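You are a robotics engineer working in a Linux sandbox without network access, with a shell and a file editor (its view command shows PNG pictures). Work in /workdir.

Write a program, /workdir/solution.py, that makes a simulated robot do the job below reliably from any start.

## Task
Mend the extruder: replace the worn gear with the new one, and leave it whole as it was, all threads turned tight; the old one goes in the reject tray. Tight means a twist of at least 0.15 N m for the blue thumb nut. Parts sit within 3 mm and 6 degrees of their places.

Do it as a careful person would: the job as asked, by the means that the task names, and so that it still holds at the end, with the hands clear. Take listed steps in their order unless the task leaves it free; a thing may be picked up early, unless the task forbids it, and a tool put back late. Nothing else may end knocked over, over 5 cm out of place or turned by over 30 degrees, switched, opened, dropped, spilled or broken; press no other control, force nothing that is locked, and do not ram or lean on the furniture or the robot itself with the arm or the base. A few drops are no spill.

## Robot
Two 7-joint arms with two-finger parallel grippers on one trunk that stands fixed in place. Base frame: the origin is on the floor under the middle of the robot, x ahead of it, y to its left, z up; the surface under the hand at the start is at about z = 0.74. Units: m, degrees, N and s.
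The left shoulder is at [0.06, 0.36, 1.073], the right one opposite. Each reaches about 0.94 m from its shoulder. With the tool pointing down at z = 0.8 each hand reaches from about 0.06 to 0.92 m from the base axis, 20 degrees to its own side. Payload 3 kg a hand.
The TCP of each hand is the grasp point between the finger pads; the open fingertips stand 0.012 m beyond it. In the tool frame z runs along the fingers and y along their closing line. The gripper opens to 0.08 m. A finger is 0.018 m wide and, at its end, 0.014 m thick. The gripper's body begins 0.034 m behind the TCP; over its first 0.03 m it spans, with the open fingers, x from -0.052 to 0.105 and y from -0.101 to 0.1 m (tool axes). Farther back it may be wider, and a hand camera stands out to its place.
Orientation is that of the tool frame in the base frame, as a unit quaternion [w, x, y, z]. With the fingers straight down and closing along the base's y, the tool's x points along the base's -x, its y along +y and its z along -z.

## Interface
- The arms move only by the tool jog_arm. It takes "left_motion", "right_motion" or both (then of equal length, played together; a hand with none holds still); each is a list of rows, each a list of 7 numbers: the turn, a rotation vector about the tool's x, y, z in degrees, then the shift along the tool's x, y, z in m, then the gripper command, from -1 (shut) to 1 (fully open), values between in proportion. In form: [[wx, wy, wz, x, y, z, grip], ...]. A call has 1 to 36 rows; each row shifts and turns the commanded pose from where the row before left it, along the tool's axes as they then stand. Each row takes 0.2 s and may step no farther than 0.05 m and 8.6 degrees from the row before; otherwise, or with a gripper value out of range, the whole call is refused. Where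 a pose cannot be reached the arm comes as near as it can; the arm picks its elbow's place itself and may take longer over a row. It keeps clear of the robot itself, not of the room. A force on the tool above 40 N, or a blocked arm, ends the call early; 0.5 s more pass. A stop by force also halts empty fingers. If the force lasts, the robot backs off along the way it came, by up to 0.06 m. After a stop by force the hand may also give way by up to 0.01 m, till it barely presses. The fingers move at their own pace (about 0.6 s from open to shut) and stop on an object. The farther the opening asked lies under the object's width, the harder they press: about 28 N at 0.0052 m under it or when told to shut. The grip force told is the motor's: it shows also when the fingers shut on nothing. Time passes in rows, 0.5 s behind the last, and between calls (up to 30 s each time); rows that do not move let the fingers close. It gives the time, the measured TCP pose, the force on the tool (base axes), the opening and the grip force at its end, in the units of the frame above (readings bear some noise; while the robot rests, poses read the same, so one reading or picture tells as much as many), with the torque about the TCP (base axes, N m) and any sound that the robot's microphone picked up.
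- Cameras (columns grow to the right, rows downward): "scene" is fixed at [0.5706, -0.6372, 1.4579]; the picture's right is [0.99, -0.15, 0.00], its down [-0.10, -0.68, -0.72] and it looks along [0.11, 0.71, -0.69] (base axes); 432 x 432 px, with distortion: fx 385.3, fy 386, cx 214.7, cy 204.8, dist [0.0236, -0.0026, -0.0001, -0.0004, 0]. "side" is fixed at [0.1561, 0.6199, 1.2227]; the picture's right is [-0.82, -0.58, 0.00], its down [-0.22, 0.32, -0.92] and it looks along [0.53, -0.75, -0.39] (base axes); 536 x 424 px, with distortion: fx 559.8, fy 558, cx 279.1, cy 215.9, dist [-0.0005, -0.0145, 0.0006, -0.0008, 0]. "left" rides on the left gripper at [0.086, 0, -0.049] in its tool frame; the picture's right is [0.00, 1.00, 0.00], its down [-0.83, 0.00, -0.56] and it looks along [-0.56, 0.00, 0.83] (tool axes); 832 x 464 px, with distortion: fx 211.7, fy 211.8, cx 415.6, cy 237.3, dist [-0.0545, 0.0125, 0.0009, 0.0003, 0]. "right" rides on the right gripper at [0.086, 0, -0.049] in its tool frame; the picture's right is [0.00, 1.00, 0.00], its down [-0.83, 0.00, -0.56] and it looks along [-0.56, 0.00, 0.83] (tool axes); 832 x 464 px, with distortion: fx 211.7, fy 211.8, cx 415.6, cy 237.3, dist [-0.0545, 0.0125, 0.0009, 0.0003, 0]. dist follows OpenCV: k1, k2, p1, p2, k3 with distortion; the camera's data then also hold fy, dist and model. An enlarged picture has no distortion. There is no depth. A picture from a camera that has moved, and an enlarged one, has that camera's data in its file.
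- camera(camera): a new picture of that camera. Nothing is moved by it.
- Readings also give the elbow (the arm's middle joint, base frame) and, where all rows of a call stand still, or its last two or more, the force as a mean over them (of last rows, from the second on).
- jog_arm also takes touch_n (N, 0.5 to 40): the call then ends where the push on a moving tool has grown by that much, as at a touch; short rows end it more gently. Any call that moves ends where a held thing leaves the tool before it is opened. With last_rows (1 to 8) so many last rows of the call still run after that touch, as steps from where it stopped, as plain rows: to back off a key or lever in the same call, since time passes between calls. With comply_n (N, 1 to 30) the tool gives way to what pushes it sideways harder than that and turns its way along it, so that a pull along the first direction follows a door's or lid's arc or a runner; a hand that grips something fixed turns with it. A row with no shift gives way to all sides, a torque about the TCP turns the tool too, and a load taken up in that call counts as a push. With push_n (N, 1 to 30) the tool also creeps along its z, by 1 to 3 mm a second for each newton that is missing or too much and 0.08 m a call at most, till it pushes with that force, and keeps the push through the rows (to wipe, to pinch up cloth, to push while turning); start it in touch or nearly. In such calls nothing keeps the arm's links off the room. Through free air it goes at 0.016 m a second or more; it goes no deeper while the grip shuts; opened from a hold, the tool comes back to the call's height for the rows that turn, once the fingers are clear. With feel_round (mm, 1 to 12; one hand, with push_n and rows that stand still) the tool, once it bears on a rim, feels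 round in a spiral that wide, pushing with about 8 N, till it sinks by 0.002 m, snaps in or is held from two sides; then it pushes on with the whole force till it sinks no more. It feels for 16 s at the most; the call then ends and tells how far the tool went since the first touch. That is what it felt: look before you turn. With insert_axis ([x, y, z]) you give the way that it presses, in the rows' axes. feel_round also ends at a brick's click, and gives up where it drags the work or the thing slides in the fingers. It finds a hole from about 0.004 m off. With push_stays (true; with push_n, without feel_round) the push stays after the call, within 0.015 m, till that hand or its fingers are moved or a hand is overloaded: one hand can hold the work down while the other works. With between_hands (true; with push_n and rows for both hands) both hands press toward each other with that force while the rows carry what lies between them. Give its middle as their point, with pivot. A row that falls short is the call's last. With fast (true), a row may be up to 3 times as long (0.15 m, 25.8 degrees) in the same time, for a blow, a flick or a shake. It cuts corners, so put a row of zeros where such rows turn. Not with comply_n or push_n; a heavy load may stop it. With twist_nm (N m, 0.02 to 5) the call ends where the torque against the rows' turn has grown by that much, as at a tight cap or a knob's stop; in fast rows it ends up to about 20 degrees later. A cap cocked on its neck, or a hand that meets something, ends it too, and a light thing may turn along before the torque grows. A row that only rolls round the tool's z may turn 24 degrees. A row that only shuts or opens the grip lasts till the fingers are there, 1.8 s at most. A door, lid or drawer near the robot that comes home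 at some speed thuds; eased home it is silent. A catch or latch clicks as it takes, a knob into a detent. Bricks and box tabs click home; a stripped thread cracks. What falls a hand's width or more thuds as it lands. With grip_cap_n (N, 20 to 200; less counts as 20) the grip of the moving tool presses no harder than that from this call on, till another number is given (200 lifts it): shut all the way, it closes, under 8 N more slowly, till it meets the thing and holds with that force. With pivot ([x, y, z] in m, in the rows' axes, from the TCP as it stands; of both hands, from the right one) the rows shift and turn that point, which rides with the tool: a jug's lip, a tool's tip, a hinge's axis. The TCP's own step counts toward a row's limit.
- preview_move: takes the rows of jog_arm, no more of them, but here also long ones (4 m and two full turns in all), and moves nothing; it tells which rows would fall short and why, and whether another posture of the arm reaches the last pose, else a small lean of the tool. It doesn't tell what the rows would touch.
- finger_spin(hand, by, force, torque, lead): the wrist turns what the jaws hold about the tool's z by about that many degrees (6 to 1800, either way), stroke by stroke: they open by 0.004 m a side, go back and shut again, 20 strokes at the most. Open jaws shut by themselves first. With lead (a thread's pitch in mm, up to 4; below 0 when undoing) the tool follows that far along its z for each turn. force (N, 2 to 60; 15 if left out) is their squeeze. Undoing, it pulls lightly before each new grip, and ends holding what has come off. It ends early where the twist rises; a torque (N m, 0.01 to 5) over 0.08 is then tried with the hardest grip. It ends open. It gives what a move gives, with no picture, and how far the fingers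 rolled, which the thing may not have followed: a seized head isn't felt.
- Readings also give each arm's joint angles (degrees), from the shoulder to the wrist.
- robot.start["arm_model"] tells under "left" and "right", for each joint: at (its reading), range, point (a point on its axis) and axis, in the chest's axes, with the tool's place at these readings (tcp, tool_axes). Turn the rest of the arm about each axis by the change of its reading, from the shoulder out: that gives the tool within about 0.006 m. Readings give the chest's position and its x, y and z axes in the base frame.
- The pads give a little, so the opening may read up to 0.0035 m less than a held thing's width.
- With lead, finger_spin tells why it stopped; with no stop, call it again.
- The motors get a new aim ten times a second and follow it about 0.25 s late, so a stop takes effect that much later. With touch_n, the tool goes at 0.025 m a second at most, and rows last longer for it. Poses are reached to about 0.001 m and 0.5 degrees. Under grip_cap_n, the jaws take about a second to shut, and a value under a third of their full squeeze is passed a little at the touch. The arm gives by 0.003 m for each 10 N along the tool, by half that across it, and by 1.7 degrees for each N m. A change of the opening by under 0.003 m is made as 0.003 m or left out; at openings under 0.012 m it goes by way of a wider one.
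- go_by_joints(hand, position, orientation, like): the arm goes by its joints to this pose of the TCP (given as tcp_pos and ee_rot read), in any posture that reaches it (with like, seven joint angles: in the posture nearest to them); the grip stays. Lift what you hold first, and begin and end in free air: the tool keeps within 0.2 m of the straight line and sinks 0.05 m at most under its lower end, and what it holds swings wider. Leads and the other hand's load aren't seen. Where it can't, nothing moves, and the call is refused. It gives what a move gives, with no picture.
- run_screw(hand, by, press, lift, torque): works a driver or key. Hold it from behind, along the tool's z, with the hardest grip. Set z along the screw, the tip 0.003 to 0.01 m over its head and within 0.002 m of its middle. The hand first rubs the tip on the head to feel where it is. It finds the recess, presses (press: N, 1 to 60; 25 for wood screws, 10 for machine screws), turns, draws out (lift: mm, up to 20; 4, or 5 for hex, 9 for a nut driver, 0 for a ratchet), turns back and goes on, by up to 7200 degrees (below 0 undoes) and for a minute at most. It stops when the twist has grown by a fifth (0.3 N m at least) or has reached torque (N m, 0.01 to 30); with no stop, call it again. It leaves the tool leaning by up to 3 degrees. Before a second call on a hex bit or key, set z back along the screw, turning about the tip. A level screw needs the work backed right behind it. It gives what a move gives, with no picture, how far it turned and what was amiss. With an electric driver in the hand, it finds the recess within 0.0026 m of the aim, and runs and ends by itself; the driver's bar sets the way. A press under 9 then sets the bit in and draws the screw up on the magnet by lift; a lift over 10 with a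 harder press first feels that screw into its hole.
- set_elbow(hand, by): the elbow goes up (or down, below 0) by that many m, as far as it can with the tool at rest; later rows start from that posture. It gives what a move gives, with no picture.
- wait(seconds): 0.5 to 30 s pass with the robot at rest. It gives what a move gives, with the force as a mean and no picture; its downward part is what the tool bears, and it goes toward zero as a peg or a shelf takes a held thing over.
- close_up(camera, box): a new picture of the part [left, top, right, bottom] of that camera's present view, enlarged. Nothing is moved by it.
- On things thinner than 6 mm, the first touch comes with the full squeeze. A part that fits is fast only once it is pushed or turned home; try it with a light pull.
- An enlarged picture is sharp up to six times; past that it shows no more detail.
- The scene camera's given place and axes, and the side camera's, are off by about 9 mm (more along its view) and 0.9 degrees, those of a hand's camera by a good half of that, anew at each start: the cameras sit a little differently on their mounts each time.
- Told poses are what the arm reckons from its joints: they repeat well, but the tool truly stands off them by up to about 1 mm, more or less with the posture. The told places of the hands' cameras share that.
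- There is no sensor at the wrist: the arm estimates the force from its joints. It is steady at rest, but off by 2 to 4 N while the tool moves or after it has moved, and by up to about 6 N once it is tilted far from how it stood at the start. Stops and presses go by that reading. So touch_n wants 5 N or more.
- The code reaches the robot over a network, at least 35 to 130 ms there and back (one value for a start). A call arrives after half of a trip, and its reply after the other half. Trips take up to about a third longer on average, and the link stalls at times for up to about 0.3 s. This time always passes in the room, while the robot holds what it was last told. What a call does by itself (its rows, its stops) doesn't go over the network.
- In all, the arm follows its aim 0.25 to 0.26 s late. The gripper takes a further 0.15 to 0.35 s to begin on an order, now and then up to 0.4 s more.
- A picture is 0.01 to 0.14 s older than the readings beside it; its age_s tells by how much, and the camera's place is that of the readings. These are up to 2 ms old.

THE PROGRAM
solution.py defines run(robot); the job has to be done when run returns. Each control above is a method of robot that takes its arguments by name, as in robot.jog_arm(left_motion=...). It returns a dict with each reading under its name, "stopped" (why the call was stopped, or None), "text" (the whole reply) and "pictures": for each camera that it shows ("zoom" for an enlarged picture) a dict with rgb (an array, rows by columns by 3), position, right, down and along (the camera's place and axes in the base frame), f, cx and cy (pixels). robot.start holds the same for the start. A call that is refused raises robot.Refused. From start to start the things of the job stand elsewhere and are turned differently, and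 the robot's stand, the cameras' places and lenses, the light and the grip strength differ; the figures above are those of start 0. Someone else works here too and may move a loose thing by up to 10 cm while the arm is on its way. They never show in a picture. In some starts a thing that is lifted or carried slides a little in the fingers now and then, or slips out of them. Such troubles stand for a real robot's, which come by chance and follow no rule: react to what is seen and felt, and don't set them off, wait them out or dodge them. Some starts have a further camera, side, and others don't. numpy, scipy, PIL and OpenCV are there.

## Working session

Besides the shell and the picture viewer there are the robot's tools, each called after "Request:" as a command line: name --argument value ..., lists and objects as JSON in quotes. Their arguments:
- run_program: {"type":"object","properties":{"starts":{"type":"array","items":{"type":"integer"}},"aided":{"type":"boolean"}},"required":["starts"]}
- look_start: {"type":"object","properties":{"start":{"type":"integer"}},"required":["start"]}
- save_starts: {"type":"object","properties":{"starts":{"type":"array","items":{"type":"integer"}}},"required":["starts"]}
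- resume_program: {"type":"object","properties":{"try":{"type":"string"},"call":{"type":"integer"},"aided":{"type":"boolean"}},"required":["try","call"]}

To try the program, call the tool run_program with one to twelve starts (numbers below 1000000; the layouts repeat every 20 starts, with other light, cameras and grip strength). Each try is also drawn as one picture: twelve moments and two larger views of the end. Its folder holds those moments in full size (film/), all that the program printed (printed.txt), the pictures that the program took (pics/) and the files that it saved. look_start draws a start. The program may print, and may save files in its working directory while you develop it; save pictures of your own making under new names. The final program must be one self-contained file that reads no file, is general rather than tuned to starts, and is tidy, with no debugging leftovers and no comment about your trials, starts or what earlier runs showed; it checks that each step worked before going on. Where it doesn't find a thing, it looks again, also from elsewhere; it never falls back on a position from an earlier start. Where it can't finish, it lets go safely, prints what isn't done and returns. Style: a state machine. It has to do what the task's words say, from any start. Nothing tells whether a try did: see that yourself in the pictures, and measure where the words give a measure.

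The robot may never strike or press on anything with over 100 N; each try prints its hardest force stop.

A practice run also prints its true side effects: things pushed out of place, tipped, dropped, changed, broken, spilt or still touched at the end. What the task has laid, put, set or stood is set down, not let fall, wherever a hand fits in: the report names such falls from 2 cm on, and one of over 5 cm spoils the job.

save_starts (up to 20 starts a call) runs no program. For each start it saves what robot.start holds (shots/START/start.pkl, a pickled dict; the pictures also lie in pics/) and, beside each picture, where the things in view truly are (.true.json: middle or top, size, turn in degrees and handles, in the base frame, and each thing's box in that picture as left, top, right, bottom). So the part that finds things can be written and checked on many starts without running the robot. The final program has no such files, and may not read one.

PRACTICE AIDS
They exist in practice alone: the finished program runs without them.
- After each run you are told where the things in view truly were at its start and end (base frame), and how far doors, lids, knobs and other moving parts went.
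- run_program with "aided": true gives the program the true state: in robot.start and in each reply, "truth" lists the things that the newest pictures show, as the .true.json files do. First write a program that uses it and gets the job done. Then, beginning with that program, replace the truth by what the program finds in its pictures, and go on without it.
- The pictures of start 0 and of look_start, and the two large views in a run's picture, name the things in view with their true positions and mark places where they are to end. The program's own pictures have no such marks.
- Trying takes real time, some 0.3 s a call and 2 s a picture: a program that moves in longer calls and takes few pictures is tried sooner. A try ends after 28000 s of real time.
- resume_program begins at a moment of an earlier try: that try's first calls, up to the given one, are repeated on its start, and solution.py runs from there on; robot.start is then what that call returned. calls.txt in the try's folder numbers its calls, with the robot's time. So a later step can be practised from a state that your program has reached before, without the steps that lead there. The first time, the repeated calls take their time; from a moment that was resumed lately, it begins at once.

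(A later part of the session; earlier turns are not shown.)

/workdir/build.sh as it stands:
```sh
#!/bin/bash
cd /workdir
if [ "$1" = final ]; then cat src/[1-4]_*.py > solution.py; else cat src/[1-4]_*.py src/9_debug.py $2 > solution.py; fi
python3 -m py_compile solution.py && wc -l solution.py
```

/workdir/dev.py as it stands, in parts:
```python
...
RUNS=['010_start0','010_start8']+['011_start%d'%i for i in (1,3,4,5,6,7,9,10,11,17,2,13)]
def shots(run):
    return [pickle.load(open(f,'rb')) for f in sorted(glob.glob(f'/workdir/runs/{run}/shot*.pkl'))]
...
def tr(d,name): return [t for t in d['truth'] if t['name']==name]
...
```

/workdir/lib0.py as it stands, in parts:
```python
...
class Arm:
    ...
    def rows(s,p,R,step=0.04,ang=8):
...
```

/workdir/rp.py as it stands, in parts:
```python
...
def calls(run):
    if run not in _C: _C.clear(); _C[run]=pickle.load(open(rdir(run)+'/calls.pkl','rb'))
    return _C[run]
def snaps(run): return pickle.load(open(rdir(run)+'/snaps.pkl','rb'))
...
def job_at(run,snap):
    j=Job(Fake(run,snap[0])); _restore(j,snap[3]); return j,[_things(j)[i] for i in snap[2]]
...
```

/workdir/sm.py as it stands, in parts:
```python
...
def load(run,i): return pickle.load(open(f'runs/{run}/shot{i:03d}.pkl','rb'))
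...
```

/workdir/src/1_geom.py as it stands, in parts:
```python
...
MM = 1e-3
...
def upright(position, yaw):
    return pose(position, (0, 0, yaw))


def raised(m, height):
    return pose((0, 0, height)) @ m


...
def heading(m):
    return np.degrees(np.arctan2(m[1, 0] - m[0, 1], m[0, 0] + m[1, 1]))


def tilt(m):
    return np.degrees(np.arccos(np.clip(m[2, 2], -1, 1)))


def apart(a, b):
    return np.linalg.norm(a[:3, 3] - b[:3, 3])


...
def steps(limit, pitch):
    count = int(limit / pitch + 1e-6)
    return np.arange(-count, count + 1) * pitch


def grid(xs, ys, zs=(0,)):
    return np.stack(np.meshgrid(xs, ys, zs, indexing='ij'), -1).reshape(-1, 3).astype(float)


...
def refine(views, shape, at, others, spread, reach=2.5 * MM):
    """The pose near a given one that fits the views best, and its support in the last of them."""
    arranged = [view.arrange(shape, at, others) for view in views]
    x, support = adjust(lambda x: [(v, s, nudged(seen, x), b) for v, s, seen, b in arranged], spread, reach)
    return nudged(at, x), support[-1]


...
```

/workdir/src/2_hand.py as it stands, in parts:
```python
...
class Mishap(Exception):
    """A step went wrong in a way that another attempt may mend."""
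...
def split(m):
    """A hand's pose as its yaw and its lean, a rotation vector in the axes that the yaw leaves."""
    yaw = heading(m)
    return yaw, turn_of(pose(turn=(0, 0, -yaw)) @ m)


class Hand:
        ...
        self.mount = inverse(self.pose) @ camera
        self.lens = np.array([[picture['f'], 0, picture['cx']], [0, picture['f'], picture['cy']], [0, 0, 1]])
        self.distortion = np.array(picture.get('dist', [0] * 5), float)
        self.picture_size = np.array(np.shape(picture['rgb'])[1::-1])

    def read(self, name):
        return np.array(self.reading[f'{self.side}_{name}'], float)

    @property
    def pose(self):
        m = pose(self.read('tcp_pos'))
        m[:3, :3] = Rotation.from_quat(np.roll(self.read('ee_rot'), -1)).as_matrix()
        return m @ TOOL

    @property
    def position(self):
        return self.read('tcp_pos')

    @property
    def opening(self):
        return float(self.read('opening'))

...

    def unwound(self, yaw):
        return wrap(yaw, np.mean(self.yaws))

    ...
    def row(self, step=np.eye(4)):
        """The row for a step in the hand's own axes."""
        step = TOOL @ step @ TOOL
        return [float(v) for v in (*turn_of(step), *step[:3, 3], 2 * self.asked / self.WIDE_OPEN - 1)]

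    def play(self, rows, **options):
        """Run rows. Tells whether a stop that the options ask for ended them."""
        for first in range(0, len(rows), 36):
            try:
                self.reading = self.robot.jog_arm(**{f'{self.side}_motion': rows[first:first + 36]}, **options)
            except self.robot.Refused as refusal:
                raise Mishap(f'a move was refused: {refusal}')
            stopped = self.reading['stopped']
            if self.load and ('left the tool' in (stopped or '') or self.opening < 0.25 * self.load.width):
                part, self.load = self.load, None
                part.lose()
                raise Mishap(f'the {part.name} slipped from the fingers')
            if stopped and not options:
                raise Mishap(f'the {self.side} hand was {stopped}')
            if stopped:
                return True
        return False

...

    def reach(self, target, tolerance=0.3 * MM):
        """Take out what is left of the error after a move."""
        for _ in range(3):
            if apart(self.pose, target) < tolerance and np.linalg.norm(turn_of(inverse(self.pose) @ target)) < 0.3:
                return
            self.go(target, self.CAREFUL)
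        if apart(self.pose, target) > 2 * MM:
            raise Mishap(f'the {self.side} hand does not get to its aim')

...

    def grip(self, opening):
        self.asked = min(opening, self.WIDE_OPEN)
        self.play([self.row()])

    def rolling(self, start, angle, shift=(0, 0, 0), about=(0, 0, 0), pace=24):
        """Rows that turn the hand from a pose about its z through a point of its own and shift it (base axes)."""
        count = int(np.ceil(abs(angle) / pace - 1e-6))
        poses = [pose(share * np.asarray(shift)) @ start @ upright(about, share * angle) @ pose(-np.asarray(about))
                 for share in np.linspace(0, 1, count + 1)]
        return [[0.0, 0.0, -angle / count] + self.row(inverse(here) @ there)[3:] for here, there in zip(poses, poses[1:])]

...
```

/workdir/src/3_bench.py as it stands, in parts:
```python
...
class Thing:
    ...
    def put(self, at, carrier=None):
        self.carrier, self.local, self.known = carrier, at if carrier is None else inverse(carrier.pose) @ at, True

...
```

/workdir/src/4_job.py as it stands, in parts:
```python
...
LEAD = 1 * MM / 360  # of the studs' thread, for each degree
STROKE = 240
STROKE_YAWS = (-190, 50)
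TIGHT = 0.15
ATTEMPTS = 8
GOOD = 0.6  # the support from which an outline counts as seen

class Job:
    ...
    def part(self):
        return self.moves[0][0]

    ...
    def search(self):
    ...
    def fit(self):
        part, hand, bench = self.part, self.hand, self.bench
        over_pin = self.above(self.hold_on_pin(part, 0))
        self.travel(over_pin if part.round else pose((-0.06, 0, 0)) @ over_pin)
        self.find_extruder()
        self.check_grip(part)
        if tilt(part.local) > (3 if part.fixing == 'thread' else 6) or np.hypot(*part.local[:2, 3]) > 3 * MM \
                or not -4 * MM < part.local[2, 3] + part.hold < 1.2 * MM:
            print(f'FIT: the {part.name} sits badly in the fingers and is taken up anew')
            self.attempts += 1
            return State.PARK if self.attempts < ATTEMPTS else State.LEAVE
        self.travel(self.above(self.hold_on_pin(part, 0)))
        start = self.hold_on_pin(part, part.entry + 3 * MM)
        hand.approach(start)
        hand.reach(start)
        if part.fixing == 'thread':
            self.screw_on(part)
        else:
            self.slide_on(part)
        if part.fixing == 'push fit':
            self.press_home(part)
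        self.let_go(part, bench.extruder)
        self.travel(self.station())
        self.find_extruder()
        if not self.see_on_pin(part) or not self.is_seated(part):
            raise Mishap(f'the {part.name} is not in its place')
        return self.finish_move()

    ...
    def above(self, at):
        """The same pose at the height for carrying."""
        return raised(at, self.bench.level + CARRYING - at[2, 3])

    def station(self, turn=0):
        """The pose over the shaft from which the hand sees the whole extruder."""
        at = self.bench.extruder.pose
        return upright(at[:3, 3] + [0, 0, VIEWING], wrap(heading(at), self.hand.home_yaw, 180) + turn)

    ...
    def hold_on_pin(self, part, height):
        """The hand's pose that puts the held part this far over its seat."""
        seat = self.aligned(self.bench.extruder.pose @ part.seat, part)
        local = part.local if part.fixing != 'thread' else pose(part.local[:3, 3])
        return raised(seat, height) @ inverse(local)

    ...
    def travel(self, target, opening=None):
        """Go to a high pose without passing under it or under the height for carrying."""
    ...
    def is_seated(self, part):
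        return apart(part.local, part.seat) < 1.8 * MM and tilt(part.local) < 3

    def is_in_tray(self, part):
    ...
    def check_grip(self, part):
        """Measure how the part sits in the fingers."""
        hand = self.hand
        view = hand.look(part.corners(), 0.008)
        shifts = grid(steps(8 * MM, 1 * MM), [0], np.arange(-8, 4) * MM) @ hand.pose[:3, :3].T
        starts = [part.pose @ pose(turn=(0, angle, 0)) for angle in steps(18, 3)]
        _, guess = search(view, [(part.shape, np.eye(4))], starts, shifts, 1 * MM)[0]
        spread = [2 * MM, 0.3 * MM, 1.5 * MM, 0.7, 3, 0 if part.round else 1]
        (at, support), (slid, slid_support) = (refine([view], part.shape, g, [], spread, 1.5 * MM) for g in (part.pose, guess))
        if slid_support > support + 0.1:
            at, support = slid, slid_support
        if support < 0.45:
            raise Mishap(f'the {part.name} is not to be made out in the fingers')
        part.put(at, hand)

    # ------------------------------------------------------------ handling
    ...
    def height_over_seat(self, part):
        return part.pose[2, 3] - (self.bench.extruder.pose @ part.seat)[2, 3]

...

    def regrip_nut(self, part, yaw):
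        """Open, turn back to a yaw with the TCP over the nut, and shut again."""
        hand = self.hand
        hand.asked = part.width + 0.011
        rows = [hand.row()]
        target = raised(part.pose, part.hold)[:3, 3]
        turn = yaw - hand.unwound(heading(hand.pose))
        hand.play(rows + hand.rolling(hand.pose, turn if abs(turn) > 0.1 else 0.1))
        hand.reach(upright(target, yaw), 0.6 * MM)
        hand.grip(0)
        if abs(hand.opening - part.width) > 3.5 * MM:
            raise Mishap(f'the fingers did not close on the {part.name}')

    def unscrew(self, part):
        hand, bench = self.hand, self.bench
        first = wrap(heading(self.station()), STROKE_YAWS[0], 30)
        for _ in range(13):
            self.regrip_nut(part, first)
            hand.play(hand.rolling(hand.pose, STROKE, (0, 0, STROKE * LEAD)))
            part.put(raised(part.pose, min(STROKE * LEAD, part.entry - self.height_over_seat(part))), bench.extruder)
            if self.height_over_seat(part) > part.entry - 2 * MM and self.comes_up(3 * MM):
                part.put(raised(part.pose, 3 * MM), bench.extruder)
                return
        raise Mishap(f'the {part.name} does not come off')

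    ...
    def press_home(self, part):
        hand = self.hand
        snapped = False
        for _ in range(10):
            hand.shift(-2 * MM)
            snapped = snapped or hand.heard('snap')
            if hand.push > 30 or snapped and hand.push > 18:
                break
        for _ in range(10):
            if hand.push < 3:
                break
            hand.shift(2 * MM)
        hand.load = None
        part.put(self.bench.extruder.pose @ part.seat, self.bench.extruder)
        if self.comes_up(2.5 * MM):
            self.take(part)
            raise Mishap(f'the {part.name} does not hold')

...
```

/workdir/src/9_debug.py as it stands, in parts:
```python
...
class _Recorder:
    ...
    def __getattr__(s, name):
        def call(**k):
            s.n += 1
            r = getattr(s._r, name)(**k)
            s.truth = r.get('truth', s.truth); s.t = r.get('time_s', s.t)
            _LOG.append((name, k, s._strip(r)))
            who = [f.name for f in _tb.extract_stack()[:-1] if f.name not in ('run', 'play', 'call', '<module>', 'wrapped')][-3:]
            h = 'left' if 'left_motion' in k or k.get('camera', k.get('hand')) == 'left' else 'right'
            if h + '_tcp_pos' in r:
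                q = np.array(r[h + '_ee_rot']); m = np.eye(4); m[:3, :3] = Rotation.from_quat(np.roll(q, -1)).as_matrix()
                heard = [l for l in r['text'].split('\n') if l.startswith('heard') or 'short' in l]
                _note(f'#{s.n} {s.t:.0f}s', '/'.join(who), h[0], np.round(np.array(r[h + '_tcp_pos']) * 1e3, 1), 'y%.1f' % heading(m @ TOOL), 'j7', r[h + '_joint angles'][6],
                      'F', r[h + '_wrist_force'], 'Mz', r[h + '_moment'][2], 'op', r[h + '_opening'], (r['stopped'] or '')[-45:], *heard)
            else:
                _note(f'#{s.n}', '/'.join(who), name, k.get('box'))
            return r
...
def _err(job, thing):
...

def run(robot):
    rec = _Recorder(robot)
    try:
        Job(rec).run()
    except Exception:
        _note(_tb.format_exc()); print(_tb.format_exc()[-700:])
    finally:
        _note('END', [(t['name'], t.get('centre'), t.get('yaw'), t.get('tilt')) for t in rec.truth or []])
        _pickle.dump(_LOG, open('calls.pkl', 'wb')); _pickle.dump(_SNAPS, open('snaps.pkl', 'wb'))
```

```bash
cd /workdir && python3 - <<'E'
import re,glob
for f in sorted(glob.glob('runs/011_*/printed.txt')):
    L=open(f).read().split('\n'); out=[]
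    for i,l in enumerate(L):
        m=re.match(r'(roll|more|open|first) t \S+ \[(.*?)\] \[(.*?)\] F .* M \[(.*?)\] op (\S+) (\S+) stop(.*)',l)
        if m:
            mz=float(m[4].split(',')[2]); k=m[1]
            if k=='first': out.append('\n   ')
            elif k=='roll': out.append('%.2f%s'%(mz,'*' if 'torque' in l or 'measured' in l else ''))
            elif k=='more':
                ys=re.findall(r"\[[^\[\]]*\], (-?[\d.]+)\)",L[i+1]); out.append('(%.2f %s)'%(mz,'/'.join(y[:-2] for y in ys))); g=m[6]
            else: out.append('open %.2f grip %s'%(mz,g))
    print(f[9:17],' '.join(out))
E
```

```text
start1/p 
    0.37 0.14 0.17 0.36 0.27 0.22 (0.41 ) (0.11 ) (0.24 ) (0.40 ) open 0.11 grip 36.9 
    0.13 -0.03 0.23 0.05 0.11 0.35 0.43* (0.64 ) (0.53 ) (0.22 ) (0.50 ) open 0.28 grip 37.3
start10/ 
    -0.06 -0.20 -0.26 -0.14 -0.17 -0.11 -0.41* (0.31 ) (0.21 ) (0.06 ) (-0.06 ) open -0.27 grip 39.1 
    -0.17 -0.17 -0.18 -0.24 -0.18 -0.14 -0.14* (0.10 ) (0.22 ) (-0.26 ) (0.03 ) open -0.13 grip 39.2
start11/ 
    0.04 0.09 -0.03 0.13 0.01 -0.02 0.29* (0.33 ) (0.18 ) (0.18 ) (-0.01 ) open 0.02 grip 34.8 
    -0.02 0.15 0.09 0.03 0.13 0.04 0.13 0.06 (-0.02 ) (0.05 ) (-0.04 ) (0.06 ) open 0.07 grip 0.1
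start13/ 
start17/ 
start2/p 
start3/p 
    0.04 -0.02 0.00 -0.11 -0.04 0.00 -0.14* (0.27 ) (0.38 ) (0.18 ) (0.37 ) open 0.04 grip 37.6 
    -0.24 (0.04 ) (-0.07 ) (0.09 ) (0.09 ) open 0.10 grip 29.2
start4/p 
    0.03 -0.10 0.13 0.15 0.04 0.04 0.23 -0.04* (0.36 ) (0.22 ) (0.40 ) (-0.05 ) open -0.13 grip 38.3 
    -0.01 0.05 0.25* (0.06 ) (0.13 ) (0.14 ) (-0.10 ) open -0.09 grip 30.2
start5/p 
    0.04 0.03 -0.04 0.02 -0.02 0.06 -0.03* (0.09 ) (0.31 ) (0.38 ) (0.32 ) open 0.03 grip 29.2
start6/p 
    0.08 0.13 0.04 0.07 -0.06 0.09 -0.22* (0.45 ) (0.32 ) (0.29 ) (0.37 ) open 0.06 grip 38.7 
    0.12 (0.10 ) (0.10 ) (-0.03 ) (0.04 ) open 0.10 grip 39.3
start7/p 
    0.12 -0.02 0.03 0.16 0.11 0.22* (0.03 ) (-0.10 ) (-0.11 ) (-0.07 ) open -0.08 grip 30.0 
    -0.17 0.01 0.05 0.00 0.12 0.18 0.14 0.27 (-0.22 ) (0.25 ) (0.24 ) (0.30 ) open 0.29 grip 0.0
start9/p 
    0.07 0.00 0.02 0.18 0.10 0.03 0.25* (0.16 ) (0.13 ) (0.14 ) (0.36 ) open 0.07 grip 40.2 
    0.11 0.15 0.07 0.14 0.08 0.03 0.10 0.09* (0.41 ) (0.60 ) (0.57 ) (0.51 ) open 0.14 grip 40.1
```

```bash
cd /workdir && python3 - <<'E'
from dev import *
for r in RUNS:
    S=shots(r); o=[]
    for d in S:
        if d['tag'] in('station',):
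            t=tr(d,'extruder body')
            if t: o.append('%d,%d,%d'%(t[0]['centre'][0]*1e3,t[0]['centre'][1]*1e3,t[0]['yaw']))
    print(r,o[0] if o else '',' '.join(o[-4:]),len(o))
E
sed -n '/^more/,+1p' runs/011_start9/printed.txt | cut -c1-200 | tail -8
```

```text
010_start0 685,0,-90 685,0,-90 685,0,-90 685,0,-90 685,0,-90 10
010_start8 485,100,-90 484,101,-90 484,101,-90 484,101,-90 484,101,-90 10
011_start1 585,50,-90 585,50,-91 588,54,-91 588,57,-101 588,57,-101 13
011_start3 535,0,-90 535,-1,-90 532,-4,-99 635,-104,21 635,-104,21 13
011_start4 485,100,-90 485,99,-90 483,106,-92 492,110,-94 492,110,-94 13
011_start5 685,100,-90 686,103,-90 686,103,-90 686,103,-90 687,108,-93 11
011_start6 635,50,-90 635,50,-90 635,52,-96 633,51,-94 633,51,-94 13
011_start7 685,50,-90 684,51,-90 685,53,-90 650,42,-113 650,42,-113 13
011_start9 535,150,-90 535,150,-90 535,154,-91 534,153,-96 535,153,-96 13
011_start10 585,150,-90 585,150,-91 584,152,-91 586,150,-93 586,150,-93 13
011_start11 585,100,-90 585,100,-90 588,102,-93 591,100,-92 592,100,-92 13
011_start17 635,0,-90 635,0,-90 635,0,-90 635,-1,-90 635,-1,-90 4
011_start2   0
011_start13   0
more t 442.3 [0.532  0.1041 0.8449] [-63.9   0.6   0.1] F [0.6, 0.3, -0.2] M [0.05, 0.25, 0.41] op 0.0227 40.6 stop  ['stops so far: 3, the hardest at 40 N']
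    T blue thumb nut [0.539, 0.198, 0.841] 87.0 0
more t 443.3 [0.5311 0.1039 0.8451] [-69.8   0.6  -0. ] F [-1.4, 3.2, 0.7] M [-0.07, 0.51, 0.6] op 0.0229 40.2 stop  ['stops so far: 3, the hardest at 40 N']
    T blue thumb nut [0.539, 0.199, 0.841] 87.0 0
more t 444.3 [0.5306 0.1033 0.8451] [-75.6   0.7  -0. ] F [-2.6, 1.6, 0.4] M [-0.07, 0.33, 0.57] op 0.0231 40.5 stop  ['stops so far: 3, the hardest at 40 N']
    T blue thumb nut [0.54, 0.199, 0.841] 86.0 0
more t 445.3 [0.5304 0.1024 0.8454] [-81.8   0.7   0.1] F [-2.4, -1.3, -0.8] M [-0.02, 0.27, 0.51] op 0.0232 40.1 stop  ['stops so far: 3, the hardest at 40 N']
    T blue thumb nut [0.54, 0.199, 0.841] 86.0 0
```

```bash
cd /workdir && for s in 3 7; do echo start $s; tac runs/011_start$s/printed.txt | awk '/^picked blue/{c++} c<1{print} c>=1{exit}' | tac | grep -v "^press\|^relax\|wheel" | sed -e 's/M \[[^,]*,[^,]*,/Mz/' -e 's/the commanded pose is now the measured one//' | cut -c1-190 | head -32; done
```

```text
start 3
lifted t 397.4 [0.5545 0.1299 0.8844] [-89.8   0.3   0.2] F [0.0, -0.1, -0.8] Mz -0.05] op 0.0226 37.1 stop  ['stops so far: 1, the hardest at 40 N']
    T blue thumb nut [0.539, 0.041, 0.841] -155.0 0
    T blue thumb nut [0.554, 0.13, 0.878] -44.0 0
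   inhand blue thumb nut [ 0.5  0.2 -6.4] -44.0 0
   offset [1.0469 2.2702 0.    ]
above blue thumb nut t 401.5 [ 0.5327 -0.0474  0.8591] [-89.7   0.3  -0.5] F [0.3, 1.4, 1.7] Mz 0.05] op 0.0226 37.1 stop  ['stops so far: 1, the hardest at 40 N']
insert t 402.7 [ 0.5325 -0.0477  0.8527] [-89.7   0.3  -0.5] F [0.1, 0.3, 1.5] Mz 0.12] op 0.0226 37.1 stop stopped in row 2 (left hand): the force on the tool changed  ['stops so far: 1, th
    T blue thumb nut [0.539, 0.041, 0.841] -155.0 0
    T blue thumb nut [0.533, -0.048, 0.846] -43.0 0
    T extruder body [0.532, -0.004, 0.799] -99.0 0
first t 404.4 [ 0.5326 -0.0476  0.8527] [149.9  -0.1  -0.5] F [-0.7, 0.4, 3.8] Mz -0.04] op 0.0226 37.1 stop  ['stops so far: 1, the hardest at 40 N']
!!! STOP 410.8 stopped in row 6 (left hand): the force on the tool passed its limit at 487 N (the readings are from after the stop); 
!!! t 410.8 [ 0.5901 -0.0721  0.9888] [-37.3 -12.9  -6.5] F [-1.3, 5.1, 5.9] Mz -0.24] op 0.0 22.6 stop stopped in row 6 (left hand): the force on the tool passed i ['heard: thud', 'stops so
roll t 410.8 [ 0.5901 -0.0721  0.9888] [-37.3 -12.9  -6.5] F [-1.3, 5.1, 5.9] Mz -0.24] op 0.0 22.6 stop stopped in row 6 (left hand): the force on the tool passed i ['heard: thud', 'stops s
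    T blue thumb nut [0.582, 0.006, 0.891] 175.0 42
    T blue thumb nut [1.118, 0.849, 0.861] -88.0 80
more t 411.8 [ 0.5911 -0.0765  1.0185] [-43.5 -14.8  -8. ] F [-0.1, 3.1, 0.5] Mz 0.04] op 0.0 28.6 stop  ['heard: thud, thud', 'stops so far: 2, the hardest at 487 N']
    T blue thumb nut [0.579, -0.084, 0.761] 142.0 110
    T blue thumb nut [1.121, 0.793, 0.749] 37.0 14
more t 412.8 [ 0.5911 -0.0769  1.0184] [-49.2 -14.6  -8.1] F [-0.7, 1.6, 0.8] Mz -0.07] op 0.0 28.7 stop  ['stops so far: 2, the hardest at 487 N']
    T blue thumb nut [0.579, -0.084, 0.761] 142.0 110
    T blue thumb nut [1.121, 0.793, 0.749] 37.0 14
more t 413.8 [ 0.5909 -0.0764  1.0178] [-55.4 -14.7  -8.2] F [-1.1, -0.3, 1.9] Mz 0.09] op 0.0 29.2 stop  ['stops so far: 2, the hardest at 487 N']
    T blue thumb nut [0.579, -0.084, 0.761] 142.0 110
    T blue thumb nut [1.121, 0.793, 0.749] 37.0 14
more t 414.7 [ 0.5908 -0.0771  1.0184] [-61.2 -14.7  -8.2] F [-0.8, -0.1, 0.8] Mz 0.09] op 0.0 29.2 stop  ['stops so far: 2, the hardest at 487 N']
    T blue thumb nut [0.579, -0.084, 0.761] 142.0 110
    T blue thumb nut [1.121, 0.793, 0.749] 37.0 14
open t 416.1 [ 0.5909 -0.077   1.0183] [-61.2 -14.7  -8.2] F [-0.8, -0.1, 0.8] Mz 0.1] op 0.0339 0.0 stop  ['stops so far: 2, the hardest at 487 N']
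lifted t 428.8 [0.4257 0.1283 0.8853] [-90.2  -0.    0.2] F [-1.5, 0.4, 1.4] Mz -0.16] op 0.0293 36.8 stop  ['stops so far: 2, the hardest at 487 N']
   offset [ 2.0573 -1.4204  0.    ]
insert t 434.8 [ 0.6367 -0.1051  0.8501] [-89.8  -0.1   0.1] F [-1.1, -0.1, 2.6] Mz 0.14] op 0.0293 36.6 stop  ['stops so far: 2, the hardest at 487 N']
start 7
lifted t 380.3 [0.5754 0.2315 0.8848] [-89.7  -0.1  -0.1] F [-0.5, -0.5, 0.3] Mz -0.03] op 0.0227 29.9 stop  ['stops so far: 1, the hardest at 40 N']
    T blue thumb nut [0.685, 0.099, 0.841] 48.0 0
    T blue thumb nut [0.575, 0.231, 0.879] -42.0 0
   inhand blue thumb nut [-0.3 -1.7 -5.8] -43.0 0
   offset [-2.458   0.4566  0.    ]
above blue thumb nut t 384.9 [0.6826 0.0088 0.8581] [-89.7  -0.1   0.1] F [0.6, -0.9, 0.4] Mz 0.0] op 0.0227 29.7 stop  ['stops so far: 1, the hardest at 40 N']
insert t 386.1 [0.6826 0.0092 0.8527] [-89.7  -0.1   0.1] F [1.0, -1.2, 0.9] Mz 0.08] op 0.0227 30.1 stop stopped in row 2 (left hand): the force on the tool changed  ['stops so far: 1, the 
    T blue thumb nut [0.685, 0.099, 0.841] 48.0 0
    T blue thumb nut [0.683, 0.009, 0.846] -42.0 0
    T extruder body [0.685, 0.053, 0.799] -90.0 0
first t 387.7 [0.6827 0.0093 0.8526] [150.7  -0.1   0.1] F [2.1, 0.5, 2.8] Mz 0.04] op 0.0227 29.7 stop  ['stops so far: 1, the hardest at 40 N']
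roll t 396.6 [0.6821 0.0092 0.8511] [150.1  -0.1  -0. ] F [1.0, -0.6, 2.1] Mz -0.17] op 0.0136 30.2 stop  ['stops so far: 1, the hardest at 40 N']
    T blue thumb nut [0.685, 0.099, 0.841] 48.0 0
    T blue thumb nut [0.682, 0.009, 0.851] -30.0 90
roll t 404.6 [0.6823 0.0092 0.8518] [149.6  -0.2   0.2] F [-0.1, 0.6, 5.4] Mz 0.01] op 0.0 24.0 stop  ['stops so far: 1, the hardest at 40 N']
    T blue thumb nut [0.685, 0.099, 0.841] 48.0 0
    T blue thumb nut [0.367, 0.855, 0.007] -118.0 180
roll t 413.6 [0.6803 0.0042 0.8495] [150.2  -0.   -0.4] F [1.1, -6.8, 2.5] Mz 0.05] op 0.0051 29.8 stop  ['stops so far: 1, the hardest at 40 N']
    T blue thumb nut [0.684, 0.097, 0.841] 45.0 0
    T blue thumb nut [0.367, 0.855, 0.007] -118.0 180
roll t 422.4 [0.6823 0.0093 0.8476] [150.1   0.1   0.1] F [0.4, -1.2, 2.3] Mz 0.0] op 0.0051 29.9 stop  ['stops so far: 1, the hardest at 40 N']
    T blue thumb nut [0.686, 0.101, 0.841] 46.0 0
    T blue thumb nut [0.367, 0.855, 0.007] -118.0 180
roll t 430.5 [0.6821 0.0078 0.8471] [149.9   0.   -0.1] F [-1.7, -4.1, 2.5] Mz 0.12] op 0.0051 30.2 stop  ['stops so far: 1, the hardest at 40 N']
    T blue thumb nut [0.686, 0.1, 0.841] 45.0 0
    T blue thumb nut [0.367, 0.855, 0.007] -118.0 180
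roll t 438.8 [0.6815 0.0062 0.8461] [149.8  -0.3  -0.2] F [-0.3, -6.0, 2.0] Mz 0.18] op 0.0053 29.7 stop  ['stops so far: 1, the hardest at 40 N']
    T blue thumb nut [0.686, 0.099, 0.841] 44.0 0
    T blue thumb nut [0.367, 0.855, 0.007] -118.0 180
roll t 447.2 [0.6823 0.01   0.8434] [149.9   0.1   0.3] F [0.7, -0.7, -1.1] Mz 0.14] op 0.0 23.1 stop  ['stops so far: 1, the hardest at 40 N']
    T blue thumb nut [0.671, 0.093, 0.841] 34.0 0
    T blue thumb nut [0.367, 0.855, 0.007] -118.0 180
```

```bash
cd /workdir && python3 - <<'E'
s=open('src/4_job.py').read()
def rep(a,b):
    global s
    assert s.count(a)==1,(s.count(a),a)
    s=s.replace(a,b)
rep('''        over_pin = self.above(self.hold_on_pin(part, 0))
        self.travel(over_pin if part.round else pose((-0.06, 0, 0)) @ over_pin)
''','''        self.travel(self.station() if part.round else pose((-0.06, 0, 0)) @ self.above(self.station()))
''')
rep('''        return apart(part.local, part.seat) < 1.8 * MM and tilt(part.local) < 3
''','''        return apart(part.local, part.seat) < (1.8 if part.round else 2.5) * MM and tilt(part.local) < 3
''')
rep('''        shifts = grid(steps(8 * MM, 1 * MM), [0], np.arange(-8, 4) * MM) @ hand.pose[:3, :3].T
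        starts = [part.pose @ pose(turn=(0, angle, 0)) for angle in steps(18, 3)]
        _, guess = search(view, [(part.shape, np.eye(4))], starts, shifts, 1 * MM)[0]
        spread = [2 * MM, 0.3 * MM, 1.5 * MM, 0.7, 3, 0 if part.round else 1]
        (at, support), (slid, slid_support) = (refine([view], part.shape, g, [], spread, 1.5 * MM) for g in (part.pose, guess))
        if slid_support > support + 0.1:
            at, support = slid, slid_support
''','''        starts = [part.pose @ pose(turn=(0, angle, 0)) for angle in steps(18, 3)]
        spread = [2 * MM, 0.3 * MM, 1.5 * MM, 0.7, 3, 0 if part.round else 1]
        at, support = refine([view], part.shape, part.pose, [], spread, 1.5 * MM)
        for way in (2, 0):
            shifts = np.outer(steps(9 * MM, 0.5 * MM), hand.pose[:3, way])
            _, guess = search(view, [(part.shape, np.eye(4))], starts, shifts, 1 * MM)[0]
            slid, slid_support = refine([view], part.shape, guess, [], spread, 1.5 * MM)
            if slid_support > support + 0.04:
                at, support = slid, slid_support
''')
a=s.index('    def regrip_nut'); b=s.index('    def unscrew')
s=s[:a]+'''    def regrip_nut(self, part, yaw, squeeze=200):
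        """Open, turn back to a yaw with the TCP over the nut, and shut again."""
        hand = self.hand
        hand.asked = part.width + 0.011
        turn = yaw - hand.unwound(heading(hand.pose))
        hand.play([hand.row()] + hand.rolling(hand.pose, turn if abs(turn) > 0.1 else 0.1))
        hand.reach(upright(raised(part.pose, part.hold)[:3, 3], yaw), 1 * MM, 1.5)
        hand.grip(0, squeeze)
        if abs(hand.opening - part.width) > 3.5 * MM:
            raise Mishap(f'the fingers did not close on the {part.name}')

    def turn_nut(self, part, angle, **options):
        """One stroke along the thread. The nut is taken to be where it has drawn the hand."""
        hand = self.hand
        climb = np.clip(angle * LEAD, -self.height_over_seat(part), part.entry - self.height_over_seat(part))
        before = hand.unwound(heading(hand.pose))
        stopped = hand.play(hand.rolling(hand.pose, angle, (0, 0, climb)), **options)
        share = (hand.unwound(heading(hand.pose)) - before) / angle
        part.put(pose((*(hand.position - part.pose[:3, 3])[:2] / 2, share * climb)) @ part.pose, self.bench.extruder)
        return stopped

'''+s[b:]
rep('''            hand.play(hand.rolling(hand.pose, STROKE, (0, 0, STROKE * LEAD)))
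            part.put(raised(part.pose, min(STROKE * LEAD, part.entry - self.height_over_seat(part))), bench.extruder)
''','''            self.turn_nut(part, STROKE)
''')
a=s.index('        for _ in range(10):\n            self.regrip_nut(part, first)'); b=s.index('\n\ndef run(robot)')
s=s[:a]+'''        idle = [hand.twist]
        for _ in range(12):
            self.regrip_nut(part, first, TIGHTENING_SQUEEZE)
            stopped = self.turn_nut(part, -STROKE, twist_nm=0.35)
            if self.height_over_seat(part) > (1.5 if stopped else 0.1) * MM:
                idle += [] if stopped else [hand.twist]
            elif self.twist_on() - np.mean(idle) >= TIGHT:
                return
        raise Mishap(f'the {part.name} does not come tight')

    def twist_on(self):
        """Turn on by one flute of the nut, and give the mean twist on the way."""
        hand, twists = self.hand, []
        for _ in range(6):
            hand.play(hand.rolling(hand.pose, -5))
            twists.append(hand.twist)
        return np.mean(twists)
'''+s[b:]
rep('''TIGHT = 0.15
''','''TIGHT = 0.15
TIGHTENING_SQUEEZE = 27  # N; the pads slip on a tight nut before the extruder turns with it
''')
open('src/4_job.py','w').write(s)
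s=open('src/2_hand.py').read()
rep('''    def unwound(self''','''    @property
    def twist(self):
        """The torque on the hand about the vertical."""
        return self.read('moment')[2]

    def unwound(self''')
rep('''    def play(self, rows, **options):
        """Run rows. Tells whether a stop that the options ask for ended them."""
''','''    def play(self, rows, **options):
        """Run rows. Tells whether a stop that the options ask for ended them."""
        expected = options.keys() & {'touch_n', 'twist_nm', 'feel_round'}
''')
rep("if stopped and not options:","if stopped and not expected:")
rep('''    def reach(self, target, tolerance=0.3 * MM):''','''    def reach(self, target, tolerance=0.4 * MM, degrees=0.5):''')
rep("@ target)) < 0.3:","@ target)) < degrees:")
rep('''    def grip(self, opening):
        self.asked = min(opening, self.WIDE_OPEN)
        self.play([self.row()])
''','''    def grip(self, opening, squeeze=200):
        self.asked = min(opening, self.WIDE_OPEN)
        self.play([self.row()], grip_cap_n=squeeze)
''')
open('src/2_hand.py','w').write(s)
s=open('src/9_debug.py').read()
rep("'op', r[h + '_opening'],","'op', r[h + '_opening'], r[h + '_finger_force'],")
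rep("if l.startswith('heard') or 'short' in l]","if l.startswith('heard') or 'fell short' in l or 'hardest' in l and r['stopped'] and 'limit' in r['stopped']]")
rep("(r['stopped'] or '')[-45:]","(r['stopped'] or '').split(':', 1)[-1][:60]")
open('src/9_debug.py','w').write(s)
E
./build.sh; cat > u2.py <<'E'
from rp import *
import rp
run='012_start1'
for s in snaps(run):
    if s[1]=='check_grip':
        j,(p,)=job_at(run,s); j.check_grip(p); print(rp._err(j,p),(p.local[:3,3]+[0,0,p.hold])*1e3)
E
python3 u2.py; grep -c . /tmp/rp/log.txt; grep sup /tmp/rp/log.txt | tr -d ' \n'; python3 - <<'E'
import pickle
L=pickle.load(open('/workdir/runs/012_start1/calls.pkl','rb'))
print(L[367][2]['text'][:900])
E
```

```text
1533 solution.py
feed wheel err [0.6 0.3 1. ] yaw -74.8/-90.0 tilt 0.4/0 at [0.585, 0.05, 0.88] [-0.64  0.02 -0.37]
thumb nut err [ 1.3  1.9 -0.8] yaw 60.0/33.0 tilt 1.4/0 at [0.584, 0.005, 0.88] [ 2.8  -0.02 -0.79]
thumb nut err [0.2 0.7 0.7] yaw 59.3/28.0 tilt 0.3/0 at [0.585, 0.094, 0.88] [ 0.3  -0.01 -0.3 ]
cover err [ 0.   0.6 -0.3] yaw -91.0/-91.0 tilt 0.2/0 at [0.584, 0.05, 0.879] [-0.37  0.03 -0.17]
bearing err [0.4 0.3 0.3] yaw -90.6/-92.0 tilt 0.4/0 at [0.584, 0.05, 0.877] [ 0.44  0.03 -1.06]
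worn gear err [-0.2  2.1 -0.5] yaw 88.9/-92.0 tilt 2.6/0 at [0.583, 0.051, 0.876] [ 1.26  0.08 -0.7 ]
new gear err [-0.   0.9 -0.3] yaw -91.0/104.0 tilt 2.1/1 at [0.584, 0.051, 0.877] [-0.17  0.04  0.36]
bearing err [ 0.  -0.1 -0.1] yaw -90.9/-92.0 tilt 0.2/0 at [0.584, 0.052, 0.878] [-0.43  0.03  0.06]
cover err [-0.1  0.5  0.3] yaw -90.7/-91.0 tilt 0.3/0 at [0.524, 0.051, 0.88] [-0.12  0.02  0.51]
thumb nut err [ 0.3 -0.2  0.5] yaw -91.5/-122.0 tilt 0.1/2 at [0.584, 0.097, 0.88] [-0.32 -0.15  0.5 ]
thumb nut err [-0.2 -0.3  0.6] yaw -91.6/-118.0 tilt 0.7/2 at [0.587, 0.009, 0.88] [ 0.05 -0.08  0.58]
feed wheel err [ 0.3 -0.3  0.2] yaw -80.2/-95.0 tilt 0.2/0 at [0.588, 0.051, 0.882] [ 0.42  0.03 -0.17]
48
sup[0.95]sup[0.95]sup[0.95]sup[0.24]sup[0.96]sup[1.0]sup[0.98]sup[0.98]sup[1.0]sup[0.93]sup[0.93]sup[0.93]sup[1.0]sup[1.0]sup[1.0]sup[0.83]sup[0.81]sup[0.91]sup[0.92]sup[0.88]sup[0.88]sup[1.0]sup[1.0]sup[1.0]sup[0.96]sup[0.96]sup[0.96]sup[0.99]sup[0.99]sup[0.99]sup[0.99]sup[0.99]sup[0.99]sup[0.95]sup[0.95]sup[0.89]time_s: 553.8
left_tcp_pos: [0.5854, 0.097, 0.8533]
left_ee_rot: [0.0, 0.713, 0.702, 0.0]
left_wrist_force: [0.3, 0.3, -1.9]
left_moment: [-0.04, 0.13, 0.08]
left_opening: 0.0231
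left_finger_force: 37.0
left_joint angles: [14.8, 25.6, 11.7, 119.2, -8.5, 36.0, -58.6]
left_elbow: [0.2579, 0.29, 1.323]
right_tcp_pos: [0.4519, -0.3999, 1.0999]
right_ee_rot: [-0.003, -0.706, 0.708, -0.001]
right_wrist_force: [-0.7, 0.0, 0.6]
right_moment: [-0.17, -0.17, -0.02]
right_opening: 0.0319
right_finger_force: 0.0
right_joint angles: [3.0, -28.6, -7.7, 142.7, -4.4, 66.0, -91.9]
right_elbow: [-0.0189, -0.3749, 1.3901]
left joints allow a turn about the tool's z of: [180.0, -220.0]
chest position: [0.0, 0.0001, 1.073]
chest axes: [[1.0, 0.0, 0.0], [0.0, 1.0, 0.0], [0.0, 0.0, 1.0]]
stopped in row 5 (left hand): the force on the tool changed by as much as was asked; the commanded pose now lies on the row'
```

```bash
cd /workdir && python3 - <<'E'
s=open('src/4_job.py').read()
def rep(a,b):
    global s
    assert s.count(a)==1,(s.count(a),a)
    s=s.replace(a,b)
rep('''        for way in (2, 0):
            shifts = np.outer(steps(9 * MM, 0.5 * MM), hand.pose[:3, way])
''','''        for way in ((0.55, 0, 0.85), (0, 0, 1), (1, 0, 0)):  # across the line of sight, down, sideways
            shifts = np.outer(steps(9 * MM, 0.5 * MM), hand.pose[:3, :3] @ way)
''')
rep("support + 0.04","support + 0.1")
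open('src/4_job.py','w').write(s)
E
./build.sh; python3 u2.py | sed -n 2p
```

```text
1533 solution.py
thumb nut err [ 0.  -0.2  0.6] yaw 60.0/33.0 tilt 0.5/0 at [0.584, 0.005, 0.88] [0.3  0.01 0.62]
```

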